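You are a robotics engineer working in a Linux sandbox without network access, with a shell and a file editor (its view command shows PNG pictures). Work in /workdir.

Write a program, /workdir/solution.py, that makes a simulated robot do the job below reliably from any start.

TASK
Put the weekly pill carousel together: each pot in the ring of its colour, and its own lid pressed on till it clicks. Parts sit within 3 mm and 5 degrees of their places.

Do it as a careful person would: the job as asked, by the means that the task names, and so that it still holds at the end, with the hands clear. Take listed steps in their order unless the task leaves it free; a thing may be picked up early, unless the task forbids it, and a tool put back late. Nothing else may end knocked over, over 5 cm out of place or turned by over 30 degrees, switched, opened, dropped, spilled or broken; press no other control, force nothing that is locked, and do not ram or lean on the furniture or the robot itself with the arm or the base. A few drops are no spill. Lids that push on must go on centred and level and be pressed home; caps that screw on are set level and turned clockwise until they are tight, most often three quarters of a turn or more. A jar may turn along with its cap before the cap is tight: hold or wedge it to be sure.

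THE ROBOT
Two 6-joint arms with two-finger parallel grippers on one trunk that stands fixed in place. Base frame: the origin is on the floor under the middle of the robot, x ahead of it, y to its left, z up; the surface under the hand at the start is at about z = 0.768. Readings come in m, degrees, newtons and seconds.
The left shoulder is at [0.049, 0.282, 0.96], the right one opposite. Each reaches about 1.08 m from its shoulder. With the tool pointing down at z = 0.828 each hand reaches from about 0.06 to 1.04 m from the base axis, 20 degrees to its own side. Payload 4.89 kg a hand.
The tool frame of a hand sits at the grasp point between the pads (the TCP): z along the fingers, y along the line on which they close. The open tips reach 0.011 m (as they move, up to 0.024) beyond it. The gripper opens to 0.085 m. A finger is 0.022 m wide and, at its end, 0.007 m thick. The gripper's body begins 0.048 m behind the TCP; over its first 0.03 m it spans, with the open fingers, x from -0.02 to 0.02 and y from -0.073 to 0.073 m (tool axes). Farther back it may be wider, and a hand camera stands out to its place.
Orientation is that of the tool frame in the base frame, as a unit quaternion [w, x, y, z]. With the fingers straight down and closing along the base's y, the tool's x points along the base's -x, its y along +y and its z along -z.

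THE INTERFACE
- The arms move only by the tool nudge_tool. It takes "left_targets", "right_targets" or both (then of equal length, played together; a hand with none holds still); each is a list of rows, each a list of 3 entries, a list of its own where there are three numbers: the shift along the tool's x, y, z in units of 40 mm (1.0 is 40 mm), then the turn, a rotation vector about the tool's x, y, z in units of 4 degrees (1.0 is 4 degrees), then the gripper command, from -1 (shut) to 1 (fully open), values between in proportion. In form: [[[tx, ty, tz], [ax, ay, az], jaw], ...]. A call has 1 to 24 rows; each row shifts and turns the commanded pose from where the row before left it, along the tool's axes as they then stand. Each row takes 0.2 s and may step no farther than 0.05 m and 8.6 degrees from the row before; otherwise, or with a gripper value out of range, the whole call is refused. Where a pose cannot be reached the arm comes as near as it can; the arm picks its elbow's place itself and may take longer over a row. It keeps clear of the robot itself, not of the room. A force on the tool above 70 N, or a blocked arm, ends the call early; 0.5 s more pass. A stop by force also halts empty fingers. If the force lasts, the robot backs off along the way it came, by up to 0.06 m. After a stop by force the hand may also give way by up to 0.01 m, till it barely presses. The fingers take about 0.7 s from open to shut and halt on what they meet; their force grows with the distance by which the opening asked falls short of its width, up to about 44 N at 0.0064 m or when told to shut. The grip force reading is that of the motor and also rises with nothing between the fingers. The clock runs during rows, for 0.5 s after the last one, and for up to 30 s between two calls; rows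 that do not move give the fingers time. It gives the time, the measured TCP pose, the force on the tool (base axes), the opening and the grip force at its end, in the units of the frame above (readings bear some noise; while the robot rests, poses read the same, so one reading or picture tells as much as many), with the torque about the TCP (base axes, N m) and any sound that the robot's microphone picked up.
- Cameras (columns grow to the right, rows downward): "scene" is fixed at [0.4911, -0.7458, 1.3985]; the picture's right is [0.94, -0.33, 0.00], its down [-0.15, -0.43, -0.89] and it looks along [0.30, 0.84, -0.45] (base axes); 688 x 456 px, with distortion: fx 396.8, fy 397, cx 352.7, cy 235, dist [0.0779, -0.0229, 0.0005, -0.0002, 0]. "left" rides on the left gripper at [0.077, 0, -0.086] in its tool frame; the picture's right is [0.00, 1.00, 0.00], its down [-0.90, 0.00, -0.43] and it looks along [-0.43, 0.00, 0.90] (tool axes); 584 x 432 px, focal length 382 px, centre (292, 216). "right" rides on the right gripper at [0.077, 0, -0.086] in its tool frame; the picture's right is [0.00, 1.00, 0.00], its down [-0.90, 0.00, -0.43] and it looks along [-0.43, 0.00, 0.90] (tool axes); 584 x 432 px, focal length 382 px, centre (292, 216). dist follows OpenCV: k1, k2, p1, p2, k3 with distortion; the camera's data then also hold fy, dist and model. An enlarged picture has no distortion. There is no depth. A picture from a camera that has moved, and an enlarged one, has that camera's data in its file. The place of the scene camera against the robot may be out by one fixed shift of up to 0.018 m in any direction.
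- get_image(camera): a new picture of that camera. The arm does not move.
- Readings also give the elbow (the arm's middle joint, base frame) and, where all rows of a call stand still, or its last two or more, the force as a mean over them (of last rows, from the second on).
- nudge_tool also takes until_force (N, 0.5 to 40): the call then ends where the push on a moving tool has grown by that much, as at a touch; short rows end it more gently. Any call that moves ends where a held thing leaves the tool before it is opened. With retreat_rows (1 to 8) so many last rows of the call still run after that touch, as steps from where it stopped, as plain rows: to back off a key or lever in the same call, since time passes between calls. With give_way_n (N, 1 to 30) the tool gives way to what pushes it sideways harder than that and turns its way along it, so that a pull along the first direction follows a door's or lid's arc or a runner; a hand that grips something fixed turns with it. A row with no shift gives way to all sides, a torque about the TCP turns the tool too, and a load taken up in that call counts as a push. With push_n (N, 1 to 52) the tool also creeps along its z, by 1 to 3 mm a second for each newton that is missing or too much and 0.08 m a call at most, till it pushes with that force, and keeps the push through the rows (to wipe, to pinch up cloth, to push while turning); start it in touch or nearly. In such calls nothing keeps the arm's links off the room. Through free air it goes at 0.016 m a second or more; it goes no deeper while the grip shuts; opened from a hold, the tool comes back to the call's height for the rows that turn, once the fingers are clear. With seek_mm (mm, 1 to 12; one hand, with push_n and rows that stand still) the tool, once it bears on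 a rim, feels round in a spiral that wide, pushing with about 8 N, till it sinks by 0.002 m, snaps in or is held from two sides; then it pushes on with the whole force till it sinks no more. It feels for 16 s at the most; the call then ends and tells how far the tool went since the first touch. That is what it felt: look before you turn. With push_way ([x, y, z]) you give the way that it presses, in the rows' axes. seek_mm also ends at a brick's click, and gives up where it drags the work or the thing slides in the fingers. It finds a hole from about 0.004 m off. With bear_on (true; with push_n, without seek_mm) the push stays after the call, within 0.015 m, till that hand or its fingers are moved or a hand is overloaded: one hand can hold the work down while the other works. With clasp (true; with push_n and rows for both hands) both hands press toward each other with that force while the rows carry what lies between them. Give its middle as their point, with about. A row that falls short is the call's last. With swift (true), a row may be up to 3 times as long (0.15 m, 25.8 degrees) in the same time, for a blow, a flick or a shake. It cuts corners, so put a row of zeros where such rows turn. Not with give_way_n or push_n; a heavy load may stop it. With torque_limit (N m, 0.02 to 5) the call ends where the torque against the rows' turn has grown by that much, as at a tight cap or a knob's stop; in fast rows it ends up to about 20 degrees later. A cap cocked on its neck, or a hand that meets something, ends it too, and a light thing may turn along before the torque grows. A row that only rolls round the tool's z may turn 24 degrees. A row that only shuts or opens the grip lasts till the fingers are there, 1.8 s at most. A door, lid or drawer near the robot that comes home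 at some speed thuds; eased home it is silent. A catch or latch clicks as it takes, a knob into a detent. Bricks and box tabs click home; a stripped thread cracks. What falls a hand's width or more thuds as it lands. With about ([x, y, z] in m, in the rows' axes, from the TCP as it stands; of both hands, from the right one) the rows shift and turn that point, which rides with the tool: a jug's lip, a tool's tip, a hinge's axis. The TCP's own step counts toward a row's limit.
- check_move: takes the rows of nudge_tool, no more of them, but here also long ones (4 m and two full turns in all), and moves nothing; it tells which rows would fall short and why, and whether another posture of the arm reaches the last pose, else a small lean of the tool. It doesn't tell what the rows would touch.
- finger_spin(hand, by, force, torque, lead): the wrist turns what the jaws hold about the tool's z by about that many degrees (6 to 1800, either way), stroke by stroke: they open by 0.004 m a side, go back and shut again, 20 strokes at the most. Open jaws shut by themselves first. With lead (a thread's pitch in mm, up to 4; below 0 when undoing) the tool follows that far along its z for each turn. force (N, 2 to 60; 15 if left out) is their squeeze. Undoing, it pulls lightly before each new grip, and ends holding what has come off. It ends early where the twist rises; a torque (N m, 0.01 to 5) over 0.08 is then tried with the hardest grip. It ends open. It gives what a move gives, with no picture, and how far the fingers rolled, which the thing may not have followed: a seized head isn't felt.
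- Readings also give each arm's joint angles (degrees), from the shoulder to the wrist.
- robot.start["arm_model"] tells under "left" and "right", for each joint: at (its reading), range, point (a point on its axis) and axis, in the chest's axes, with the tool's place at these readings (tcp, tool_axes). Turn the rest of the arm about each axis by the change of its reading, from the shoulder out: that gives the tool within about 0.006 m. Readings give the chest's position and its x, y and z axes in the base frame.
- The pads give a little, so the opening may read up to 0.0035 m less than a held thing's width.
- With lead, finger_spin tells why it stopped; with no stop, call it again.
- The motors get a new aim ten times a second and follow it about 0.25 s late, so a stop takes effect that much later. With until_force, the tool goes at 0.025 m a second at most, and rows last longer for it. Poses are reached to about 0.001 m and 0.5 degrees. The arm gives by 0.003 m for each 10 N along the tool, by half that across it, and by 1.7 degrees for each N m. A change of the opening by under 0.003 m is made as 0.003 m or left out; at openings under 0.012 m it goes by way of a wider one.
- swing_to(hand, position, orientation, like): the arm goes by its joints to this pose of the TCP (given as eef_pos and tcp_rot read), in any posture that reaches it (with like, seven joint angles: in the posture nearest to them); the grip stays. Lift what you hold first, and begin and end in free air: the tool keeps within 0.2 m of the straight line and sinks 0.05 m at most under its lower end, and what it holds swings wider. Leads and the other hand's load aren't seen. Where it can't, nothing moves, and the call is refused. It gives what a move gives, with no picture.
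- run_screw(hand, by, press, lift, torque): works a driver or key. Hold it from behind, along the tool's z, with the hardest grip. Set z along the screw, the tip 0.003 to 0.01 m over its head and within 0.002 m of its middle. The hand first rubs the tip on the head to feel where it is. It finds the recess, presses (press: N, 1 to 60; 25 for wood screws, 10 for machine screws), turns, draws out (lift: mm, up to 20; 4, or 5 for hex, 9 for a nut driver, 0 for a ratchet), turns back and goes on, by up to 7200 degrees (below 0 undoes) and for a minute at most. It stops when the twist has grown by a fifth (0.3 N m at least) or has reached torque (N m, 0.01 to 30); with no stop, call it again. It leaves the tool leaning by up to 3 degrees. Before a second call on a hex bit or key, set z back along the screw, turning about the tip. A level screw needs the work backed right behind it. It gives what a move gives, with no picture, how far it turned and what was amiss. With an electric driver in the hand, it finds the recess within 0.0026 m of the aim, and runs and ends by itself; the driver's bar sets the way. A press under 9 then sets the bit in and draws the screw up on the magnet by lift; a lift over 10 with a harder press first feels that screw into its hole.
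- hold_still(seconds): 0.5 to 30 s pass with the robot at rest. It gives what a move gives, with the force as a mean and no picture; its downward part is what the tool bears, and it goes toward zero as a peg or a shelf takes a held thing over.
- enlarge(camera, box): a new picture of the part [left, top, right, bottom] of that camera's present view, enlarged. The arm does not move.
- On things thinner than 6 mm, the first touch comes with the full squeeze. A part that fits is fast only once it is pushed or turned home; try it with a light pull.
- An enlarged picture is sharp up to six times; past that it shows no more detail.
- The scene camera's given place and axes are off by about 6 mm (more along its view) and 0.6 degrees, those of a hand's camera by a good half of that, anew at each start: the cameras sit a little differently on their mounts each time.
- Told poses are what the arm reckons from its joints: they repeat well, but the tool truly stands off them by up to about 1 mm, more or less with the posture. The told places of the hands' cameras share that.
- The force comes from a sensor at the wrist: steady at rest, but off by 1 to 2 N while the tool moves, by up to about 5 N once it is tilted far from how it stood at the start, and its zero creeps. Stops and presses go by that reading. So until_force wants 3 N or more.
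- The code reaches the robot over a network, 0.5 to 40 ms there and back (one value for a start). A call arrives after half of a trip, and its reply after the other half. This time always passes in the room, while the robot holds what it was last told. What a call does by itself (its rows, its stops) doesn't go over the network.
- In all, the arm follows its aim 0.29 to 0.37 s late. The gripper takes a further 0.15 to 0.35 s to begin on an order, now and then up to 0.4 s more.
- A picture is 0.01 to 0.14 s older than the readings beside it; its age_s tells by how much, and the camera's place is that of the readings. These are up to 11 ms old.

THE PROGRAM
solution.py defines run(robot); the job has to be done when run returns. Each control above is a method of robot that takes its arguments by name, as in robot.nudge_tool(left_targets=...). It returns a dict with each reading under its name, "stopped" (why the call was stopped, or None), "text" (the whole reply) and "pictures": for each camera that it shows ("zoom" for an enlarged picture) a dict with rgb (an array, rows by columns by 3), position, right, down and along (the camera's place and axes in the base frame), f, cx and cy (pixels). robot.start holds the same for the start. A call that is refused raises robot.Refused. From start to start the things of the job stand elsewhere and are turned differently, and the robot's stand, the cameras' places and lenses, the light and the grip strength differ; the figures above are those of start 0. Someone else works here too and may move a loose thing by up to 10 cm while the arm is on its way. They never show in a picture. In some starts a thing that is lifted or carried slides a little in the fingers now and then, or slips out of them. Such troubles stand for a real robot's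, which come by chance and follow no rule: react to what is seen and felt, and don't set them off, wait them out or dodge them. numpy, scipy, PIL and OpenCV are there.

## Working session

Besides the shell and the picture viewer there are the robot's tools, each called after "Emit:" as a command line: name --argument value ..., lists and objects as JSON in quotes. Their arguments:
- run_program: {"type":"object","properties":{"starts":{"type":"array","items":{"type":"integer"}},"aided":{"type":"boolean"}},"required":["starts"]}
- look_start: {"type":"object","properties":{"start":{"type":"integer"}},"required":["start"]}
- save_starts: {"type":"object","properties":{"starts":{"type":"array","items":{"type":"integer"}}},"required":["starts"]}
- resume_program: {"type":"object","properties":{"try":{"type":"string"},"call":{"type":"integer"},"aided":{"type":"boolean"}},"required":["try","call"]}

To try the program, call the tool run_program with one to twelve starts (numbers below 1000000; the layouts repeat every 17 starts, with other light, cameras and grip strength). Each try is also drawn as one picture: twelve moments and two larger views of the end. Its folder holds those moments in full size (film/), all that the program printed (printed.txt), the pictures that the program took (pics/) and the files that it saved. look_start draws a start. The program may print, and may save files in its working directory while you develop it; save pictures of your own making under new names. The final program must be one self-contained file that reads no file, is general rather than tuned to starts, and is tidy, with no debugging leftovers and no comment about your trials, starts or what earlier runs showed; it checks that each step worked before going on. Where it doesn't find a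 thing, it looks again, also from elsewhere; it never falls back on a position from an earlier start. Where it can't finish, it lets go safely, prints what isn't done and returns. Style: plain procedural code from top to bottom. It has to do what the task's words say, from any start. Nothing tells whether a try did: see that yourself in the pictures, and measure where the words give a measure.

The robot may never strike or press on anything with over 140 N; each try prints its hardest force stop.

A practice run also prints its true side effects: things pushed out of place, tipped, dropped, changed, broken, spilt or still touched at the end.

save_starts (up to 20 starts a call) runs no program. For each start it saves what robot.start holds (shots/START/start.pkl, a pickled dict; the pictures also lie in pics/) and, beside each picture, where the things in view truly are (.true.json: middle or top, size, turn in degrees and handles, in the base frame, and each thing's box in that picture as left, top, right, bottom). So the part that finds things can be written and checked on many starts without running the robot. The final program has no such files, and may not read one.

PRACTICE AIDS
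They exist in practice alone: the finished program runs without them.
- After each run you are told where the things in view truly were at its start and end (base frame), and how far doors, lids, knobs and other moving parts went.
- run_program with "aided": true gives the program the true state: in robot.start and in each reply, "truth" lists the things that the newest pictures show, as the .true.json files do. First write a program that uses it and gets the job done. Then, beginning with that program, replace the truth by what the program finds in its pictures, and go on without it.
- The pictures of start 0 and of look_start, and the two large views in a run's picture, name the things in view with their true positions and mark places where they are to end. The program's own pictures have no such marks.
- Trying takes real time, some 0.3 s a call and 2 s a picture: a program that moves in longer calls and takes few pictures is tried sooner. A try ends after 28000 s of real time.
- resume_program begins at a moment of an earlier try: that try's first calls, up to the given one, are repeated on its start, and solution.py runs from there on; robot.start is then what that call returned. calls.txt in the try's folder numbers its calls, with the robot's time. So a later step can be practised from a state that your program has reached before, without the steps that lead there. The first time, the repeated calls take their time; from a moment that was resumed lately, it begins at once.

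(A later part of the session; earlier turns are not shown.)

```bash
    """A pose from which the hand's camera sees the point; it leans more where the reach asks for it."""
    out = outward(hand, point)
    sight = CAMERA_AT + distance * turn(LEFT, -off_axis) @ UP
    for more in range(lean, 50, 2):
        rotation = turn(out, roll) @ turn(np.cross(out, UP), more) @ turn(UP, yaw) @ TOOL_DOWN
        position = point - rotation @ sight
        if slack(hand, position, rotation) > 0.014:
            break
    return position, rotation


# ---------------------------------------------------------------- seeing

def snapshot(hand):
    picture = world["robot"].get_image(camera=hand)["pictures"][hand]
    return {"hand": hand, "picture": picture, "pose": measured(hand), "width": opening(hand)}


def white_balance(shots):
    """Channel gains that make the worktop neutral."""
    pixels = np.concatenate([s["picture"]["rgb"][::4, ::4].reshape(-1, 3) for s in shots]) / 255
    bright = pixels.max(1)
    pixels = pixels[(pixels.min(1) > 0.6 * bright) & (bright > 0.25) & (bright < 0.99)]
    warmth = pixels[:, 0] / pixels[:, 2]
    low, high = np.percentile(warmth, [40, 80])
    grey = np.median(pixels[(warmth >= low) & (warmth <= high)], 0)
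    return (grey.mean() / grey).astype("f4")


def project(view, points):
    q = (points - view["eye"]) @ view["axes"]
    return view["middle"] + view["f"] * q[..., :2] / np.maximum(q[..., 2:], 0.005)


def ray(view, pixel):
    return unit(view["axes"] @ np.append((pixel - view["middle"]) / view["f"], 1))


def on_level(view, pixel, z):
    d = ray(view, pixel)
    return view["eye"] + d * (z - view["eye"][2]) / min(d[2], -0.05)


def paint(mask, view, points, value):
    cv2.fillConvexPoly(mask, cv2.convexHull(np.round(project(view, points)).astype(np.int32)), value)


def develop(shot):
    """A view: balanced colours, a colour label for each pixel, what the fingers leave clear, the camera's true pose."""
    picture, mount = shot["picture"], world["mount"][shot["hand"]]
    rgb = cv2.GaussianBlur(picture["rgb"].astype("f4") / 255 * world["gains"][shot["hand"]], (0, 0), 0.7)
    hue, saturation, value = cv2.split(cv2.cvtColor(rgb, cv2.COLOR_RGB2HSV))
    label = np.full(hue.shape, 255, "u1")
    for index, (low, high, least) in enumerate(COLOURS.values()):
        label[((hue - low) % 360 < high - low) & (saturation > least) & (saturation * value > 0.05)] = index
    axes = Rotation.from_matrix(np.c_[picture["right"], picture["down"], picture["along"]]).as_matrix()
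    view = {"rgb": rgb, "label": label, "eye": picture["position"] + axes @ mount[:3], "axes": axes @ spin(mount[3:]),
            "f": picture["f"], "middle": np.array([picture["cx"], picture["cy"]]) - 0.5, "pose": shot["pose"]}
    clear = np.ones(hue.shape, "u1")
    for box in finger_boxes(shot["width"]):
        paint(clear, view, shot["pose"][0] + box @ shot["pose"][1].T, 0)
    view["clear"] = cv2.erode(clear, np.ones((9, 9), "u1"), borderValue=0)
    return view


def look(hand):
    return develop(snapshot(hand))


def sample(image, pixels, how=cv2.INTER_NEAREST):
    """Values at a grid of pixels (rows by columns by 2); zero outside the picture."""
    return cv2.remap(image, pixels.astype("f4"), None, how)


def bare_top(view, points):
    """Whether the view shows the bare worktop at a grid of points (the board is bluer)."""
    pixels = project(view, points * [1, 1, 0] + world["top"] * UP)
    rgb = sample(view["rgb"], pixels)
    return (rgb[..., 2] < 1.08 * rgb[..., 0]) & (rgb.min(-1) > 0.25) & (sample(view["label"], pixels) == 255)


def outline(part, eye):
    """Points on a part's outline, the outward normals there, and which of them lie on a pot's mouth."""
    radius, height, bore = SHAPES[part["kind"]]
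    e, spokes = (eye - part["at"]) @ part["frame"], circle(72)
    tangents, facing, away = np.cross(UP, spokes), spokes @ e > radius, np.hypot(e[0], e[1])
    pieces = []
    for end in (1, -1):
        keep = facing != (end * e[2] > height / 2)
        pieces.append((radius * spokes[keep] + end * height / 2 * UP, tangents[keep], spokes[keep] + end * UP, False))
        inner = bore * spokes + end * height / 2 * UP
        if part["kind"] == "ring":
            through = inner - (inner - e) * end * height / (inner[:, 2:] - e[2])
            keep = np.hypot(through[:, 0], through[:, 1]) < bore - 0.0005
            pieces.append((inner[keep], tangents[keep], -spokes[keep], False))
        elif part["kind"] == "pot" and end == 1 and e[2] - height / 2 > 0.3 * norm(e):
            pieces.append((inner, tangents, -spokes, True))
    if away > radius:
        count = int(height * away / norm(e) / 0.0017)
        for side in (1, -1):
            a = np.arctan2(e[1], e[0]) + side * np.arccos(radius / away)
            out = np.tile([np.cos(a), np.sin(a), 0], (count, 1))
            along = np.outer(np.linspace(-0.45, 0.45, count), height * UP)
            pieces.append((radius * out + along, np.tile(UP, (count, 1)), out, False))
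    points, tangents, out = (np.vstack([piece[i] for piece in pieces]) for i in range(3))
    normals = np.cross(points - e, tangents)
    normals *= np.copysign(1 / np.linalg.norm(normals, axis=1), (normals * out).sum(1))[:, None]
    mouth = np.concatenate([np.full(len(piece[0]), piece[3]) for piece in pieces])
    return part["at"] + points @ part["frame"].T, normals @ part["frame"].T, mouth


def match_edges(view, group, others, reach):
    """Seek the group's outline in the view. For each visible outline point: its place, the pixels it
    moves per metre, the distance in pixels to the edge that was found, and whether one was."""
    eye, pieces = view["eye"], []
    for part in group:
        points, normals, mouth = outline(part, eye)
        keep = sample(view["clear"], project(view, points)[None])[0] > 0
        for other in group + others:
            if other is not part and norm(other["at"] - part["at"]) < 0.14:
                hit = first_hit(other, eye, points - eye)
                keep &= np.where(mouth | (other["colour"] != part["colour"]), hit > 1, np.isinf(hit))
        pieces.append((points[keep], normals[keep], mouth[keep], np.full(keep.sum(), NAMES.index(part["colour"]))))
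    points, normals, mouth, colours = (np.concatenate(column) for column in zip(*pieces))
    if not len(points):
        return points, normals, np.zeros(0), mouth
    pixels, across = project(view, points)[:, None], normals @ view["axes"][:, :2]
    size = np.linalg.norm(across, axis=1)
    across = (across / size[:, None])[:, None]
    rate = normals * (view["f"] / ((points - eye) @ view["axes"][:, 2]) / size)[:, None]

    # To the pixel: where the part's colour ends, or where it darkens into the mouth.
    t = np.arange(-reach - 3.0, reach + 4)
    track = pixels + t[:, None] * across
    own = sample(view["label"], track) == colours[:, None]
    light = np.log(sample(view["rgb"], track, cv2.INTER_LINEAR).sum(2) + 0.05)
    drop = (light[:, :-3] - light[:, 3:]) * own[:, :-3]
    edge = np.where(mouth[:, None], (drop > 0.08) & (drop >= drop.max(1, keepdims=True)),
                    own[:, :-3] & own[:, 1:-2] & ~own[:, 2:-1] & ~own[:, 3:])
    nearest = np.where(edge, np.abs(t[1:-2] + 0.5), np.inf).argmin(1)
    distance = t[1:-2][nearest] + 0.5

    # Finer: the middle of the steepest change, of hue more than of brightness, for the shadows' sake.
    t = np.arange(-4, 4.1, 0.5)
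    profile = sample(view["rgb"], pixels + (distance[:, None] + t)[..., None] * across, cv2.INTER_LINEAR)
    inner, outer = profile[:, :4].mean(1), profile[:, -4:].mean(1)
    tint = inner - outer * ((inner * outer).sum(1) / ((outer * outer).sum(1) + 1e-6))[:, None]
    slope = -np.diff(np.einsum("ntc,nc->nt", profile, 0.15 * (inner - outer) + tint * ~mouth[:, None]))
    weight = np.maximum(slope - 0.5 * slope.max(1, keepdims=True), 0) + 1e-12
    return points, rate, distance + weight @ (t[1:] - 0.25) / weight.sum(1), edge.any(1)


def fit(views, group, others=(), shift=0.01, tilt=0.2, twist=0.2, reach=14):
    """Move a rigid group of parts till its outline matches the views. shift, tilt and twist say how far
    off it may be (m, radians). Gives the moved group and the share of the outline that matches."""
    pivot = np.mean([part["at"] for part in group], 0)
    prior = np.r_[np.ones(3) * shift, tilt, tilt, twist] ** -2.0
    motion, now = np.zeros(6), group
    for span in [s for s in (30, 20, 14, 10, 6, 4, 3, 2) if s <= reach]:
        points, rate, distance, found = (
            np.concatenate(column) for column in zip(*[match_edges(v, now, list(others), span) for v in views]))
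        if found.sum() < 12:
            return group, 0.0
        slopes, step = np.c_[rate, np.cross(points - pivot - motion[:3], rate)], np.zeros(6)
        for _ in range(6):
            weight = found / (1 + ((distance - slopes @ step) / (0.45 * span)) ** 2) ** 2 / (2 * span)
            step = np.linalg.solve(slopes.T @ (slopes * weight[:, None]) + np.diag(prior),
                                   slopes.T @ (weight * distance) - motion * prior)
        motion += step
        rotation = spin(motion[3:])
        now = [carried(part, rotation, pivot + motion[:3] - rotation @ pivot) for part in group]
    return now, np.sum(found & (np.abs(distance - slopes @ step) < 1.2)) / (len(found) + 8)


def fit_part(views, part, **freedom):
    group, match = fit(views, [part], all_but(part["kind"], part["colour"]), **freedom)
    return group[0], match


def blobs(view, colour, explained=()):
    """Middles and areas of the patches of one colour, without those of the parts given."""
    mask = (view["label"] == NAMES.index(colour)).astype("u1")
    for part in explained:
        if part["colour"] == colour:
            paint(mask, view, rim_points(part, 0.002), 0)
    mask = cv2.morphologyEx(mask, cv2.MORPH_OPEN, np.ones((2, 2), "u1"))
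    moments = [cv2.moments(cv2.convexHull(c)) for c in cv2.findContours(mask, cv2.RETR_EXTERNAL, cv2.CHAIN_APPROX_SIMPLE)[0]]
    return [(np.array([m["m10"], m["m01"]]) / m["m00"], m["m00"]) for m in moments if m["m00"] > 150]


def spot_rings(view):
    """A first guess at the rings, from patches of colour that lie as they do, and how many agree."""
    level = world["top"] + BOARD_THICKNESS + 0.014
    index, places = [], []
    for i, colour in enumerate(NAMES):
        higher = 0.011 * (("pot", colour) in world["home"]) + 0.004 * (("lid", colour) in world["home"])
        for pixel, _ in blobs(view, colour):
            index.append(i)
            places.append(on_level(view, pixel, level + higher) - higher * UP)
    index, places, layout = np.array(index, int), np.array(places), RING_CIRCLE * circle(7)
    rings, most = None, 0
    for i, j in itertools.combinations(range(len(index)), 2):
        a, b = layout[index[i]] - layout[index[j]], places[i] - places[j]
        if index[i] != index[j] and abs(norm(a) - norm(b)) < 0.015:
            at = layout @ spin(UP * (np.arctan2(b[1], b[0]) - np.arctan2(a[1], a[0]))).T
            at += (places[i] + places[j] - at[index[i]] - at[index[j]]) / 2
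            near = np.exp(-((at[index] - places) ** 2).sum(1) / 0.012 ** 2)
            agree = sum(near[index == k].max() for k in set(index))
            if agree > most:
                rings, most = [solid("ring", c, p) for c, p in zip(NAMES, at)], agree
    return rings, most


def track_carousel(view, others=()):
    """Bring the carousel's pose up to date. Tells whether the view shows it."""
    before = world["rings"]
    group, match = fit([view], carousel(), others, shift=np.array([5, 5, 1]) * 0.001, tilt=0.003, twist=0.05, reach=10)
    rings, agree = spot_rings(view)
    if agree > 2.5 and (match < 0.55 or max(norm(a["at"] - b["at"]) for a, b in zip(rings, group)) > 0.008):
        world["rings"] = rings
        moved, better = fit([view], carousel(), others, shift=np.array([10, 10, 3]) * 0.001, tilt=0.02, reach=20)
        if better > match + 0.05:
            group, match = moved, better
    world["rings"] = group[:7] if match > 0.35 else before
    return match > 0.35


def lettered(view, lid):
    """Whether the lid's face toward the camera bears its day, as only its top does."""
    toward = np.sign((view["eye"] - lid["at"]) @ lid["axis"])
    grid = box_points((-0.009, 0.009), (-0.009, 0.009), (0.005 * toward,) * 2, (19, 19, 1))
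    pixels = project(view, lid["at"] + grid @ lid["frame"].T).reshape(19, 19, 2)
    patch = sample(view["rgb"], pixels, cv2.INTER_LINEAR)
    detail = np.linalg.norm(patch - cv2.GaussianBlur(patch, (0, 0), 2), axis=2) / patch.max(2).mean()
    return np.median(detail) > 0.03


def best_fit(views, kind, colour, places, any_way_up):
    """The pose of a part near one of these places that explains the views best, and its match."""
    axes = [UP]
    if any_way_up:
        axes += [*(circle(6) + 1.2 * UP), *circle(10)] + [*(circle(6) - 1.2 * UP), -UP] * (kind == "pot")
    tries = [fit_part(views, solid(kind, colour, place, axis), tilt=0.4, twist=0.4, reach=20)
             for place in places for axis in axes]
    part, match = max(tries, key=lambda t: t[1] + 0.02 * t[0]["axis"][2])
    if not -0.005 < rim_points(part)[:, 2].min() - world["top"] < 0.07:
        match = 0.0
    return part, match


def places_of(views, colour, explained):
    """Where the views show something of a part's size and this colour."""
    places = []
    for view in views:
        for pixel, area in blobs(view, colour, explained):
            place = on_level(view, pixel, world["top"] + 0.018)
            size = area * ((place - view["eye"]) @ view["axes"][:, 2] / view["f"]) ** 2
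            if 0.0003 < size < 0.0045 and all(norm(place - p) > 0.008 for p in places):
                places.append(place)
    return places


def find_part(views, kind, colour, near, any_way_up=False):
    """The part as the views show it, or None. Of two like things the one nearer to near wins."""
    explained = carousel() + [p for p in world["loose"].values() if p["colour"] == colour and p["kind"] != kind
                              and fit_part(views, p, shift=0.002, tilt=0.05, reach=4)[1] > 0.5]
    found, best = None, 0.0
    for place in places_of(views, colour, explained):
        part, match = best_fit(views, kind, colour, [place], any_way_up)
        score = match - max(0, norm(place - near) - 0.1) * 0.4
        if match > 0.5 and score > best:
            rival = "lid" if kind == "pot" else "pot"
            if match > fit(views, [solid(rival, colour, place)], carousel(), reach=20)[1]:
                found, best = part, score
    return found


# ---------------------------------------------------------------- getting to know the place

def survey(hand, stations):
    world["jaw"][hand] = FULL_OPEN
    shots = []
    for x, y in stations:
        travel(hand, view_pose(hand, np.array([x, y * SIDE[hand], world["top"]]), 0.37))
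        shots.append(snapshot(hand))
    return shots


def mount_error(sightings):
    """The camera's shift and turn on its mount that make all sightings of the rings agree,
    the rings' places, and the worst disagreement that is left."""
    def places(mount):
        return np.array([view["eye"] + (mount[:3] + (rings - view["eye"]) @ view["axes"] @ spin(mount[3:]).T)
                         @ view["axes"].T for view, rings in sightings])

    def misfit(mount):
        at = places(mount)
        return np.r_[(at - at.mean(0)).ravel() / 0.0006, mount[:3] / 0.008, mount[3:] / 0.01]

    mount = least_squares(misfit, np.zeros(6), x_scale=0.001).x
    at = places(mount)
    return mount, at.mean(0), np.abs(at - at.mean(0)).max()


def calibrate(hand):
    """Look at the empty carousel from several sides to learn how the hand's camera really sits."""
    for _ in range(4):
        sightings = []
        for distance, yaw, lean, roll in ((0.2, 0, 0, 0), (0.2, 70, 0, 0), (0.2, 30, 0, 20), (0.25, 0, 30, 0),
                                          (0.2, -30, 0, -20), (0.2, -70, 0, 0), (0.17, 0, 0, 0)):
            travel(hand, view_pose(hand, hub(), distance, yaw, lean, roll), 0.07 if sightings else 0.16)
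            view = look(hand)
            rings, agree = spot_rings(view)
            if agree > 3:
                rings, match = fit([view], rings, shift=0.02, tilt=0.05, reach=20)
                if match > 0.5:
                    world["rings"] = rings
                    sightings.append((view, np.array([ring["at"] for ring in rings])))
        if len(sightings) >= 6:
            mount, places, worst = mount_error(sightings)
            if worst < 0.0016:
                normal = np.cross(places[4] - places[0], places[2] - places[0])
                world["mount"][hand] = mount
                world["rings"] = [solid("ring", colour, at, normal) for colour, at in zip(NAMES, places)]
                world["top"] = hub()[2] + OVER_RING["disc"] - SHAPES["disc"][1] / 2 - BOARD_THICKNESS
                return
    raise Trouble("the views of the carousel do not agree")


def get_ready():
    """Find the carousel, calibrate both cameras on it, and find the loose parts."""
    shots = []
    for stations in ([(0.66, 0.38), (0.82, 0.34), (0.82, 0.12), (0.66, 0.08)],
                     [(0.5, 0.5), (0.75, 0.55), (0.95, 0.25), (0.92, 0.0), (0.5, 0.1)]):
        for hand in SIDE:
            own = survey(hand, stations)
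            world["gains"][hand] = white_balance(own)
            shots += own
        world["rings"], agree = max((spot_rings(develop(shot)) for shot in shots), key=lambda guess: guess[1])
        if agree > 4:
            break
    else:
        raise Trouble("the carousel's base was not found")
    calibrate("right")
    calibrate("left")
    world["overview"] = [develop(shot) for shot in shots]
    for key in itertools.product(("pot", "lid"), NAMES):
        part = find_part(world["overview"], *key, hub())
        if part:
            world["loose"][key] = part
    world["work area"] = [part["at"] for part in world["loose"].values()]


def refresh(view):
    """Follow up the carousel and those loose parts that this view shows to have left their places."""
    if sample(view["clear"], project(view, hub())[None, None]).all():
        track_carousel(view, list(world["loose"].values()))
    for key, part in list(world["loose"].items()):
        in_sight = sample(view["clear"], project(view, rim_points(part))[None]).mean() > 0.7
        if not in_sight or fit_part([view], part, shift=0.003, reach=6)[1] < 0.4:
            del world["loose"][key]
            moved = find_part([view], *key, part["at"])
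            jump = norm(moved["at"] - part["at"]) if moved else 0
            world["loose"][key] = moved if 0.008 < jump < 0.13 else part


def inspect(kind, colour, place):
    """Look at a place from two sides. Gives the part, however it lies near there, or None."""
    hand = nearer_hand(place)
    world["jaw"][hand] = FULL_OPEN
    views = []
    for yaw in (35, -35):
        travel(hand, view_pose(hand, place, 0.29, yaw, lean=8))
        views.append(look(hand))
        refresh(views[-1])
    places = []
    for pair in itertools.product(*[blobs(view, colour, all_but(kind, colour)) for view in views]):
        rays = [ray(view, pixel) for view, (pixel, _) in zip(views, pair)]
        lengths = np.linalg.lstsq(np.c_[rays[0], -rays[1]], views[1]["eye"] - views[0]["eye"], rcond=None)[0]
        a, b = (view["eye"] + length * d for view, length, d in zip(views, lengths, rays))
        if norm(a - b) < 0.02 and -0.02 < a[2] - world["top"] < 0.1 and norm(a - place) < 0.2:
            places.append((a + b) / 2)
    places = sorted(places, key=lambda p: norm(p - place))[:3] + [place]
    part, match = best_fit(views, kind, colour, places, any_way_up=True)
    if match < 0.5:
        return None
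    if kind == "lid":
        view = max(views, key=lambda v: abs(unit(v["eye"] - part["at"]) @ part["axis"]))
        if lettered(view, part) != ((view["eye"] - part["at"]) @ part["axis"] > 0):
            part = solid(kind, colour, part["at"], -part["axis"])
    world["views"] = views
    return part


def search(kind, colour, last):
    """Look for a part where it was last, then over the whole worktop."""
    part = inspect(kind, colour, last)
    for hand in sorted(SIDE, key=lambda h: h != nearer_hand(last)):
        if part:
            break
        stations = [(0.55, 0.05), (0.55, 0.4), (0.72, 0.55), (0.9, 0.35), (0.74, 0.25), (0.9, 0.05)]
        views = [develop(shot) for shot in survey(hand, stations)]
        likely = find_part(views, kind, colour, last, any_way_up=True)
        places = sorted(places_of(views, colour, all_but(kind, colour)), key=lambda p: norm(p - last))
        for place in ([likely["at"]] if likely else []) + places[:2]:
            part = part or inspect(kind, colour, place)
    if not part:
        raise Trouble("it was not found")
    return part


def locate(kind, colour):
    """Look at a loose part and its neighbours afresh."""
    key = kind, colour
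    if key in world["loose"]:
        hand = nearer_hand(world["loose"][key]["at"] - hub())
        world["jaw"][hand] = FULL_OPEN
        travel(hand, view_pose(hand, world["loose"][key]["at"], 0.29, lean=14))
        world["views"] = [look(hand)]
        refresh(world["views"][0])
        part, match = fit_part(world["views"], world["loose"].pop(key), shift=0.003, tilt=0.08, reach=10)
        world["last seen"][key] = part["at"]
        if match > 0.55 and (kind == "pot" or part["axis"][2] < 0.5 or lettered(world["views"][0], part)):
            world["loose"][key] = part
    if key not in world["loose"]:
        world["loose"][key] = search(kind, colour, world["last seen"].get(key, hub()))
    return world["loose"][key]


# ---------------------------------------------------------------- planning

def open_width(kind):
    return 2 * SHAPES[kind][0] + 0.008


def hold_for(kind, colour, end, slant):
    """A part in the tool frame, taken from its top (end 1) or its foot (-1), the tool slanted about the jaws' line."""
    above, room = (0.009, 0.0125) if kind == "pot" else (0.0, 0.0038)  # grip point, and room for the pads below it
    s, c = abs(np.sin(np.radians(slant))), np.cos(np.radians(slant))
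    aside, depth = 0.0, 0.006
    if abs(slant) < 60:
        aside = np.clip(0.011 - (room - 0.002 * c) / max(s, 1e-6), 0, 0.007)
        depth = min(depth, (room - (0.011 - aside) * s) / c)
    toward_hand = turn(LEFT, slant) @ -UP
    grip_point = np.array([np.sign(slant) * aside, 0, tip_z(2 * SHAPES[kind][0]) - depth])
    return solid(kind, colour, grip_point - above * toward_hand, end * toward_hand)


def best_pose(hand, hold, goal, width, near=None):
    """Of all tool poses that put the held part at the goal, the one that is easiest to reach and keeps best
    clear of the other parts and of whatever stands round the work area. Gives its cost and the pose."""
    rotations = turn(goal["axis"], np.arange(0, 360, 5)) @ align(hold["axis"], goal["axis"])
    positions = goal["at"] - rotations @ hold["at"]
    lean, yaw = angle(rotations[:, :, 2], -UP), yaw_of(rotations)
    spare = slack(hand, positions + 0.04 * UP, rotations)
    usable = (lean < 56) & (np.abs(yaw) < 125) & (spare > 0.005)
    if not usable.any():
        return np.inf, None
    cost = (lean / 20) ** 2 + (yaw / 100) ** 2 + (np.maximum(0.02 - spare, 0) / 0.012) ** 2
    if near is not None:
        cost += np.minimum(((yaw - yaw_of(near)) / 15) ** 2, 2)
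    cost, positions, rotations = cost[usable], positions[usable], rotations[usable]
    points = positions[:, None] + hand_points(width) @ rotations.transpose(0, 2, 1)

    axis = world["rings"][0]["axis"]
    things = all_but(goal["kind"], goal["colour"]) + world["bumps"]
    things = [p for p in things if norm(p["at"] - goal["at"]) < 0.16]
    things.append(solid("disc", None, hub() + OVER_RING["disc"] * axis, axis))
    for thing in things:
        margin = 0.002 if thing["colour"] == goal["colour"] else 0.005
        cost += (np.maximum(margin - gap_to(thing, points).min(1), 0) / 0.0016) ** 2

    height = points[..., 2] - world["top"]
    if goal["at"][2] < world["top"] + 0.012 and world["views"]:
        bare = np.any([bare_top(view, points) for view in world["views"] + world["overview"]], 0)
        cost += 0.5 * ((height < BOARD_THICKNESS - 0.001) & ~bare).sum(1)
    cost += (np.maximum(0.001 - height.min(1), 0) / 0.001) ** 2

    area = np.vstack(world["work area"] + [goal["at"], hub() + 0.115 * circle(12)])[:, :2]
    walls = ConvexHull(np.vstack([area, area - [0.3, 0]])).equations
    beyond = (points[..., :2] @ walls[:, :2].T + walls[:, 2]).max(2)
    cost += (np.maximum(beyond - np.where(height < 0.06, 0.02, 0.032), 0).max(1) / 0.01) ** 2
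    best = cost.argmin()
    return cost[best], (positions[best], rotations[best])


def free_spot(part):
    """A bare place on the worktop, in front of the carousel, that both hands reach."""
    spots = hub() * [1, 0, 0] + box_points((-0.28, -0.16), (-0.16, 0.16), (world["top"],) * 2, (7, 17, 1))
    room = np.min([gap_to(p, spots) for p in all_but(part["kind"], part["colour"])], 0)
    around = spots[:, None] + 0.04 * circle(12)
    bare = np.max([bare_top(view, around).mean(1) for view in world["overview"]], 0)
    return spots[np.argmax(np.minimum(room, 0.11) + 0.2 * bare - 0.15 * np.linalg.norm(spots - hub() * [1, 0, 1], axis=1))]


def plan(part, may_pause):
    """Choose hand, hold and goal. The goal is the part's seat or, where it first has to be turned over or
    handed to the other arm, a free spot."""
    kind, colour = part["kind"], part["colour"]
    radius, height, _ = SHAPES[kind]
    spot, upness = free_spot(part), part["axis"][2]
    goals = [(0, seat(kind, colour), True)] if upness > 0.7 else []
    if may_pause or upness <= 0.7:
        goals.append((7, solid(kind, colour, spot + height / 2 * UP), False))
    if upness < (0.5 if may_pause else -0.5):
        goals += [(45, solid(kind, colour, spot + radius * UP, way * LEFT), False) for way in (1, -1)]
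    if upness < -0.5 and may_pause:
        goals.append((85, solid(kind, colour, spot + height / 2 * UP, -UP), False))
    best, choice = np.inf, None
    for hand, end, slant in itertools.product(SIDE, (1, -1), [*range(-50, 51, 5), -70, 70, 90]):
        hold = hold_for(kind, colour, end, slant)
        taking = best_pose(hand, hold, part, open_width(kind))[0] + (min(abs(slant), 45) / 25) ** 2
        taking += 0.5 * (hand != nearer_hand(part["at"] - hub()))
        for detour, goal, final in goals:
            if taking + detour < best and (abs(slant) < 60 or abs(goal["axis"][2]) < 0.5):
                cost = taking + detour + best_pose(hand, hold, goal, open_width(kind) - 0.003)[0]
                if cost < best:
                    best, choice = cost, (hand, hold, goal, final)
    if choice is None:
        raise Trouble("it is out of reach")
    return choice


# ---------------------------------------------------------------- handling

def way_out(rotation):
    """The direction nearest to straight up in which open fingers slide off a part."""
    return unit(UP - rotation[:, 1] * rotation[2, 1])


def check_grip(hand, kind):
    if abs(opening(hand) - 2 * SHAPES[kind][0]) > 0.004:
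        raise Trouble("it is not in the fingers")


def take(hand, hold, part):
    """Hover over the part, look once more, go down round it, grip it and lift it."""
    kind, key = part["kind"], (part["kind"], part["colour"])
    width = world["jaw"][hand] = open_width(kind)
    position, rotation = best_pose(hand, hold, part, width)[1]
    travel(hand, (position + 0.045 * UP, rotation))
    view = look(hand)
    close, match = fit_part([view], part, shift=0.003, tilt=0.08, reach=14)
    if match < 0.5 or norm(close["at"] - part["at"]) > 0.007:
        raise Trouble("it is no longer where it was")
    refresh(view)
    part = world["loose"][key] = close
    pose = best_pose(hand, hold, part, width, near=rotation)[1]
    if pose is None:
        raise Trouble("it lies otherwise than it seemed")
    position, rotation = pose
    start = position + (0.022 if kind == "pot" else 0.016) * way_out(rotation)
    hover = start * [1, 1, 0] + (position[2] + 0.045) * UP, rotation
    hop(hand, hover, 0.16 if abs(yaw_of(rotation) - yaw_of(measured(hand)[1])) > 20 else 0)
    if feel_to(hand, start, rotation, 0.004) or feel_to(hand, position, rotation, 0.002):
        here = measured(hand)[0]
        if norm(here - position) > (0.005 if kind == "pot" else 0.0025):
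            tips = [here + rotation @ [0, side * (width / 2 + 0.004), tip_z(width)] for side in (1, -1)]
            world["bumps"] += [solid("bump", None, tip) for tip in tips]
            raise Trouble("a finger met something on the way down")
        move(hand, (here + 0.001 * UP, rotation))
    world["last seen"][key] = world["loose"].pop(key)["at"]
    world["held"][hand] = hold
    set_jaw(hand, 0)
    check_grip(hand, kind)
    move(hand, (position + 0.02 * UP, rotation), step=0.008)


def carry(hand, pose):
    """Carry the held part just high enough to clear the carousel; turn the hand only when half way."""
    hold, (position, rotation) = world["held"][hand], world["aim"][hand]
    level = world["top"] + 0.066
    waypoints = []
    for p, r in ((position, rotation), ((position + pose[0]) / 2, rotation), pose):
        p = raised((p + max(0, level - rim_points(carried(hold, r, p))[:, 2].min()) * UP, r), level)[0]
        for _ in range(30):
            if slack(hand, p, r) < 0.004:
                p = p - 0.004 * outward(hand, p)
        waypoints.append((p, r))
    move(hand, *waypoints, step=0.02)
    check_grip(hand, hold["kind"])


def see_hold(hand, view):
    """Measure how the part sits in the fingers now. Gives it in the base frame."""
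    position, rotation = view["pose"]
    hold = world["held"][hand]
    part, match = fit_part([view], carried(hold, rotation, position), shift=0.004, reach=20)
    if match < 0.7:
        guesses = [solid(hold["kind"], hold["colour"], hold["at"] + [x, 0, z], turn(LEFT, slant) @ hold["axis"])
                   for x, z, slant in itertools.product((-0.007, 0, 0.007), (-0.007, 0, 0.007), (-25, 0, 25))]
        part, match = max((fit_part([view], carried(guess, rotation, position), shift=0.004, reach=20)
                           for guess in guesses), key=lambda t: t[1])
    if match < 0.4:
        raise Trouble("it cannot be made out in the fingers")
    world["held"][hand] = carried(part, rotation.T, -position @ rotation)
    return part


def placing_pose(hand, goal, near=None):
    cost, pose = best_pose(hand, world["held"][hand], goal, open_width(goal["kind"]) - 0.003, near)
    if cost > 80:
        raise Trouble("it cannot be put there as it is held")
    return pose


def let_go(hand):
    """Open the fingers a little and draw them off the part."""
    hold = world["held"].pop(hand)
    position, rotation = measured(hand)
    part = carried(hold, rotation, position)
    world["last seen"][part["kind"], part["colour"]] = part["at"]
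    set_jaw(hand, max(opening(hand) + 0.005, open_width(hold["kind"]) - 0.003))
    move(hand, (position + 0.025 * way_out(rotation), rotation), step=0.008)
    return part


def set_down(hand, goal):
    """Put the held part on the worktop, to take it anew."""
    position, rotation = placing_pose(hand, goal)
    carry(hand, (position, rotation))
    see_hold(hand, look(hand))
    position, rotation = placing_pose(hand, goal, rotation)
    move(hand, (position + 0.06 * UP, rotation), (position + 0.014 * UP, rotation), step=0.015)
    feel_to(hand, position - 0.006 * UP, rotation, 0.001)
    world["loose"][goal["kind"], goal["colour"]] = let_go(hand)


def see_seat(hand, kind, colour):
    """Measure the held part and its seat in one picture, so that the camera's errors cancel."""
    view = look(hand)
    held = see_hold(hand, view)
    if not track_carousel(view, [held]):
        return None
    goal = seat(kind, colour)
    under = world["rings"][NAMES.index(colour)] if kind == "pot" else seat("pot", colour)
    (exact,), match = fit([view], [under], all_but(under["kind"], colour) + [held],
                          shift=np.array([1, 1, 0.1]) * 0.001, tilt=0.001, reach=6)
    return carried(goal, np.eye(3), exact["at"] - under["at"]) if match > 0.5 else goal


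def insert(hand, kind, colour):
    """Bring the held part over its seat, lower it till it rests there, and let go."""
    for _ in range(5):
        goal = seat(kind, colour)
        rotation = placing_pose(hand, goal)[1]
        carry(hand, view_pose(hand, goal["at"], 0.18 if kind == "pot" else 0.155, yaw_of(rotation), off_axis=15))
        seen = see_seat(hand, kind, colour)
        if seen is None:
            carry(hand, view_pose(hand, hub(), 0.32, off_axis=15))
            see_seat(hand, kind, colour)
        if seen is None or norm(seen["at"] - goal["at"]) > 0.01:
            continue
        position, rotation = placing_pose(hand, seen, rotation)
        up = seen["axis"]
        carry(hand, (position, rotation))
        if feel_to(hand, position + ENTRY[kind] * up, rotation, 0.004):
            continue
        expected = carried(world["held"][hand], *measured(hand)[::-1])
        again = see_seat(hand, kind, colour)
        if again is None or norm(again["at"] - seen["at"]) > 0.002:
            continue
        slid = offsets(carried(world["held"][hand], *measured(hand)[::-1]), expected)
        if slid[0] > 0.0008 or abs(slid[1]) > 0.002 or slid[2] > 2.5:
            continue
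        feel_to(hand, position - 0.005 * up, rotation, 0.001)
        check_grip(hand, kind)
        if (measured(hand)[0] - position) @ up < 0.003:
            let_go(hand)
            return
    raise Trouble("it does not go into its seat")


def sits_home(views, kind, colour):
    """Whether the views show the part centred and level on its seat."""
    goal = seat(kind, colour)
    part, match = fit_part(views, goal, shift=0.003, tilt=0.06, reach=10)
    aside, above, tilt = offsets(part, goal)
    return match > 0.5 and aside < 0.0028 and abs(above) < 0.0035 and tilt < 5


def press(hand, colour):
    """Press a lid in its middle with the shut finger tips, harder and harder, till it clicks."""
    goal = seat("lid", colour)
    tips = [solid("lid", colour, [0, -0.0065 * np.sign(lean), tip_z(0)], turn(AHEAD, lean) @ -UP)
            for lean in range(-35, 36, 5)]
    top = carried(goal, np.eye(3), 0.006 * goal["axis"])
    pose = min((best_pose(hand, tip, top, 0, measured(hand)[1]) for tip in tips), key=lambda t: t[0])[1]
    if pose is None:
        raise Trouble("it is out of reach for pressing")
    (position, rotation), up = pose, goal["axis"]
    set_jaw(hand, 0)
    hop(hand, (position + 0.007 * up, rotation), 0.07)
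    unloaded = force(hand)
    if not feel_to(hand, position - 0.008 * up, rotation, 0.0015):
        raise Trouble("the fingers did not meet it")
    touch = aim = world["aim"][hand][0]
    for _ in range(20):
        load = force(hand) - unloaded
        push = load @ up
        if world["clicked"] or push > HARDEST_PRESS or (touch - measured(hand)[0]) @ up > 0.008:
            break
        aim = aim - 0.003 * up + 0.0002 * (load - push * up)
        if play(hand, line(world["aim"][hand], (aim, rotation), 0.002)):
            break
    play(hand, line(world["aim"][hand], (touch, rotation), 0.005))
    move(hand, (touch + 0.02 * up, rotation))
    if not world["clicked"]:
        raise Trouble("it did not click")


def recover():
    """After trouble: put down what is still held, note where a lost part fell, and lift the hands."""
    for hand in SIDE:
        if hand in world["held"]:
            hold = world["held"][hand]
            set_jaw(hand, 0)
            if opening(hand) > 0.006:
                rotation = measured(hand)[1]
                points = np.vstack([rim_points(hold), hand_points(opening(hand))]) @ rotation.T
                position = free_spot(hold) - (rotation @ hold["at"]) * [1, 1, 0] - points[:, 2].min() * UP
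                if abs(opening(hand) - 2 * SHAPES[hold["kind"]][0]) < 0.004:
                    carry(hand, (position, rotation))
                    feel_to(hand, position - 0.015 * UP, rotation, 0.002)
            part = let_go(hand)
            world["last seen"][part["kind"], part["colour"]] = part["at"] * [1, 1, 0] + (world["top"] + 0.02) * UP
        if hand not in world["parked"]:
            hop(hand, raised(world["aim"][hand], world["top"] + 0.066), 0)


def assemble(kind, colour):
    """Get one part home, trying anew from a fresh look whenever a step fails."""
    key, pauses = (kind, colour), 0
    world["bumps"], world["clicked"] = [], False
    for _ in range(10):
        try:
            if world["shaken"]:
                recover()
                world["shaken"] = False
            part = locate(kind, colour)
            hand = nearer_hand(part["at"])
            if norm(part["at"] - seat(*key)["at"]) > 0.004 or not sits_home(world["views"], *key):
                hand, hold, goal, final = plan(part, may_pause=pauses == 0)
                take(hand, hold, part)
                if not final:
                    set_down(hand, goal)
                    pauses += 1
                    continue
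                insert(hand, kind, colour)
            world["loose"].pop(key, None)
            world["last seen"][key] = seat(*key)["at"]
            travel(hand, view_pose(hand, seat(*key)["at"], 0.165, yaw_of(measured(hand)[1]), off_axis=28), 0.07)
            view = look(hand)
            if not (track_carousel(view, [seat(*key)]) and sits_home([view], *key)):
                raise Trouble("it does not sit right")
            if kind == "lid":
                press(hand, colour)
            world["home"].append(key)
            return
        except (Trouble, world["robot"].Refused) as trouble:
            print(f"{colour} {kind}: {trouble}")
            world["shaken"], pauses = True, 0


def review():
    """Look the carousel over from two sides, and strike from the list what is not home after all."""
    hand, views = nearer_hand(hub()), []
    world["jaw"][hand] = FULL_OPEN
    for yaw in (40, -40):
        travel(hand, view_pose(hand, hub() + 0.02 * UP, 0.22, yaw, lean=10))
        views.append(look(hand))
        track_carousel(views[-1])
    for kind, colour in list(world["home"]):
        covered = kind == "pot" and ("lid", colour) in world["home"] and sits_home(views, "lid", colour)
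        if not covered and not sits_home(views, kind, colour):
            print(f"{colour} {kind}: it is not home after all")
            world["last seen"][kind, colour] = seat(kind, colour)["at"]
            world["home"].remove((kind, colour))


def run(robot):
    world.clear()
    world.update({
        "robot": robot, "start": robot.start, "reading": robot.start, "top": ROUGH_TOP_Z,
        "jaw": dict.fromkeys(SIDE, FULL_OPEN), "mount": dict.fromkeys(SIDE, np.zeros(6)), "gains": {},
        "parked": set(), "held": {}, "loose": {}, "last seen": {}, "home": [], "clicked": False, "shaken": False,
    })
    world["aim"] = {hand: measured(hand) for hand in SIDE}
    try:
        get_ready()
        for kind in ("pot", "lid"):
            for _ in range(2):
                todo = [c for c in ORDER if (kind, c) not in world["home"] and (kind == "pot" or ("pot", c) in world["home"])]
                for colour in todo:
                    assemble(kind, colour)
                if world["shaken"]:
                    recover()
                if todo:
                    review()
        for hand in SIDE:
            park(hand)
    except (Trouble, robot.Refused) as trouble:
        print(f"Stopped: {trouble}")
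    missing = [f"{colour} {kind}" for kind in ("pot", "lid") for colour in ORDER if (kind, colour) not in world["home"]]
    print("Not done: " + ", ".join(missing) if missing else "Every pot is in its ring and every lid has clicked on.")
EOF
cat > devwrap.py <<'EOF'


# ======== development logging
import pickle as _pk, time as _tm, traceback as _tb
np.set_printoptions(precision=1, suppress=True, linewidth=200)
_F = open('dbg.txt', 'w'); _REC = []
def _say(*a): print(f"[{len(_REC)}]", *a, file=_F, flush=True)
def _fmt(x):
    if isinstance(x, dict) and 'kind' in x: return f"<{x['colour']} {x['kind']} {x['at']*1e3} ax{np.round(x['axis']*57.3,1)}>"
    if isinstance(x, dict): return 'V'
    if isinstance(x, (list, tuple)): return '(' + ','.join(_fmt(y) for y in x[:4]) + ')'
    if isinstance(x, np.ndarray) and x.shape == (3, 3): return f"yaw{yaw_of(x):.0f}lean{angle(x[:,2],-UP):.0f}"
    if isinstance(x, np.ndarray): return str(x*1e3) if x.size < 8 else 'A'
    if isinstance(x, float): return f"{x:.4g}"
    return str(x)
def _wrap(name):
    f = globals()[name]
    def g(*a, **k):
        try: r = f(*a, **k)
        except Exception as e:
            _say(name, _fmt(a), 'RAISED', repr(e)); raise
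        extra = ''
        if name == 'feel_to': extra = f"off{(measured(a[0])[0]-a[1])*1e3}"; a = a[:1] + a[2:]
        if name == 'see_hold': extra = _fmt(world['held'][a[0]]); _say(name, extra); return r
        _say(name, _fmt(a), '->', _fmt(r), extra); return r
    globals()[name] = g
for _n in 'mount_error locate plan take see_hold see_seat feel_to set_down insert sits_home press recover inspect search assemble'.split(): _wrap(_n)
_off = offsets
def offsets(a, b):
    r = _off(a, b); _say('  offsets', a['colour'], a['kind'], np.array(r)*[1e3, 1e3, 1]); return r
class _Rob:
    def __init__(s, r): s.r = r; s.start = r.start; s.Refused = r.Refused
    def __getattr__(s, n):
        def g(**k):
            r = getattr(s.r, n)(**k); _REC.append((n, k, r))
            ex = [l[:150] for l in r['text'].split('\n') if not l.startswith(('left_', 'right_', 'chest', 'time', 'taken')) and 'joints allow' not in l and 'as much as was asked' not in l]
            F = [r.get(h + '_force', [0]) for h in SIDE]
            if ex or max(map(norm, F)) > 8: _say('   robot:', ex, max(F, key=norm), measured('left' if 'left_targets' in k else 'right')[0][2])
            return r
        return g
_run = run
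def run(robot):
    t = _tm.process_time()
    try: _run(_Rob(robot))
    finally:
        _say('cpu', _tm.process_time() - t)
        _pk.dump((robot.start, _REC), open('rec.pkl', 'wb'))
EOF
cat > tmp/plan.py <<'EOF'
import sys,pickle,json,time;sys.path.insert(0,'.')
from core import *
for i in range(17):
    T={}
    for c in ('scene','left','right'):
        for t in json.load(open(f'shots/{i}/pics/000_{c}.true.json'))['things']: T[t['name']]=t
    s=pickle.load(open(f'shots/{i}/start.pkl','rb'));b=T['pill carousel base']
    top=b['foot_top_z'][0]-0.006
    by=-87 if i==1 else b['yaw'];B=turn(UP,by+90);bc=np.array(b['centre'])
    world.update(start=s,top=top,home=[],loose={},bumps=[],views=[],overview=[])
    world['rings']=[solid('ring',c,bc+[0,0,0.004]+turn(UP,b['yaw']+90)@p) for c,p in zip(NAMES,RING_CIRCLE*circle(7))]
    for kind,n in (('pot',' pill pot'),('lid',' pot lid')):
        for c in NAMES:
            t=T[c+n];l=(t['centre']-bc)@B
            d=B@([np.sign(l[0]),0,0] if abs(l[0])-0.11>abs(l[1])-0.33 else [0,np.sign(l[1]),0])
            world['loose'][kind,c]=solid(kind,c,t['centre'],UP+d*np.tan(np.radians(t['tilt'])))
    world['work area']=[p['at'] for p in world['loose'].values()]
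    import core
    core.free_spot=lambda p:np.array([bc[0]-0.22,0,top])
    out=[]
    for kind in ('pot','lid'):
        for c in ORDER:
            for mp in (True,False):
                p=world['loose'][kind,c];t=time.time()
                h,hold,goal,final=plan(p,mp)
                c1,p1=best_pose(h,hold,p,open_width(kind));c2,p2=best_pose(h,hold,goal,open_width(kind)-.003)
                sl=np.degrees(np.arctan2(-hold['axis'][0],-hold['axis'][2]))
                P=p1[0]+hand_points(open_width(kind))@p1[1].T;L=(P-bc)@B;z=P[:,2]-top
                def box(c,sz,hh): return np.linalg.norm(np.maximum(np.c_[np.abs(L[:,:2]-c)-np.array(sz)/2,z-hh],0),axis=1).min()
                cl=min(np.hypot(np.maximum(np.hypot(L[:,0]+.005,L[:,1]-.435)-.052,0),np.maximum(z-.135,0)).min(),box((.226,.16),(.135,.25),.06))
                g1=min(gap_to(o,P).min() for o in all_but(kind,c));g2=min(gap_to(o,p2[0]+hand_points(open_width(kind)-.003)@p2[1].T).min() for o in all_but(kind,c) if o['colour']!=c)
                if c1+c2>8 or not final or cl<.012 or not mp: out.append(f"{c} {kind} {h[0]} b{sl:.0f} {'' if final else 'RELAY'} c{c1:.0f}+{c2:.0f} gap{g1*1e3:.0f},{g2*1e3:.1f} clut{cl*1e3:.0f}")
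                if final: break
                world['loose'][kind,c]=goal
            del world['loose'][kind,c];world['home'].append((kind,c))
    print(i,round(time.time()-t,1),' | '.join(out))
EOF
python3 tmp/plan.py
```

```text
0 0.2 
1 0.2 yellow pot l b30  c2+3 gap73,6.2 clut6 | red lid r b30  c6+2 gap54,6.9 clut276
2 0.2 
3 0.3 
4 0.1 
5 0.1 blue pot l b25  c2+2 gap66,5.9 clut3
6 0.2 
7 0.2 blue pot l b25  c3+2 gap70,6.3 clut3
8 0.2 
9 0.2 
10 0.2 
11 0.2 
12 0.2 yellow pot l b30  c3+2 gap65,14.4 clut7 | blue lid r b10  c9+1 gap135,6.2 clut326
13 0.2 pink pot l b25  c2+2 gap94,5.5 clut1
14 0.2 
15 0.2 
16 0.2 red pot l b45  c5+5 gap21,4.5 clut12
```

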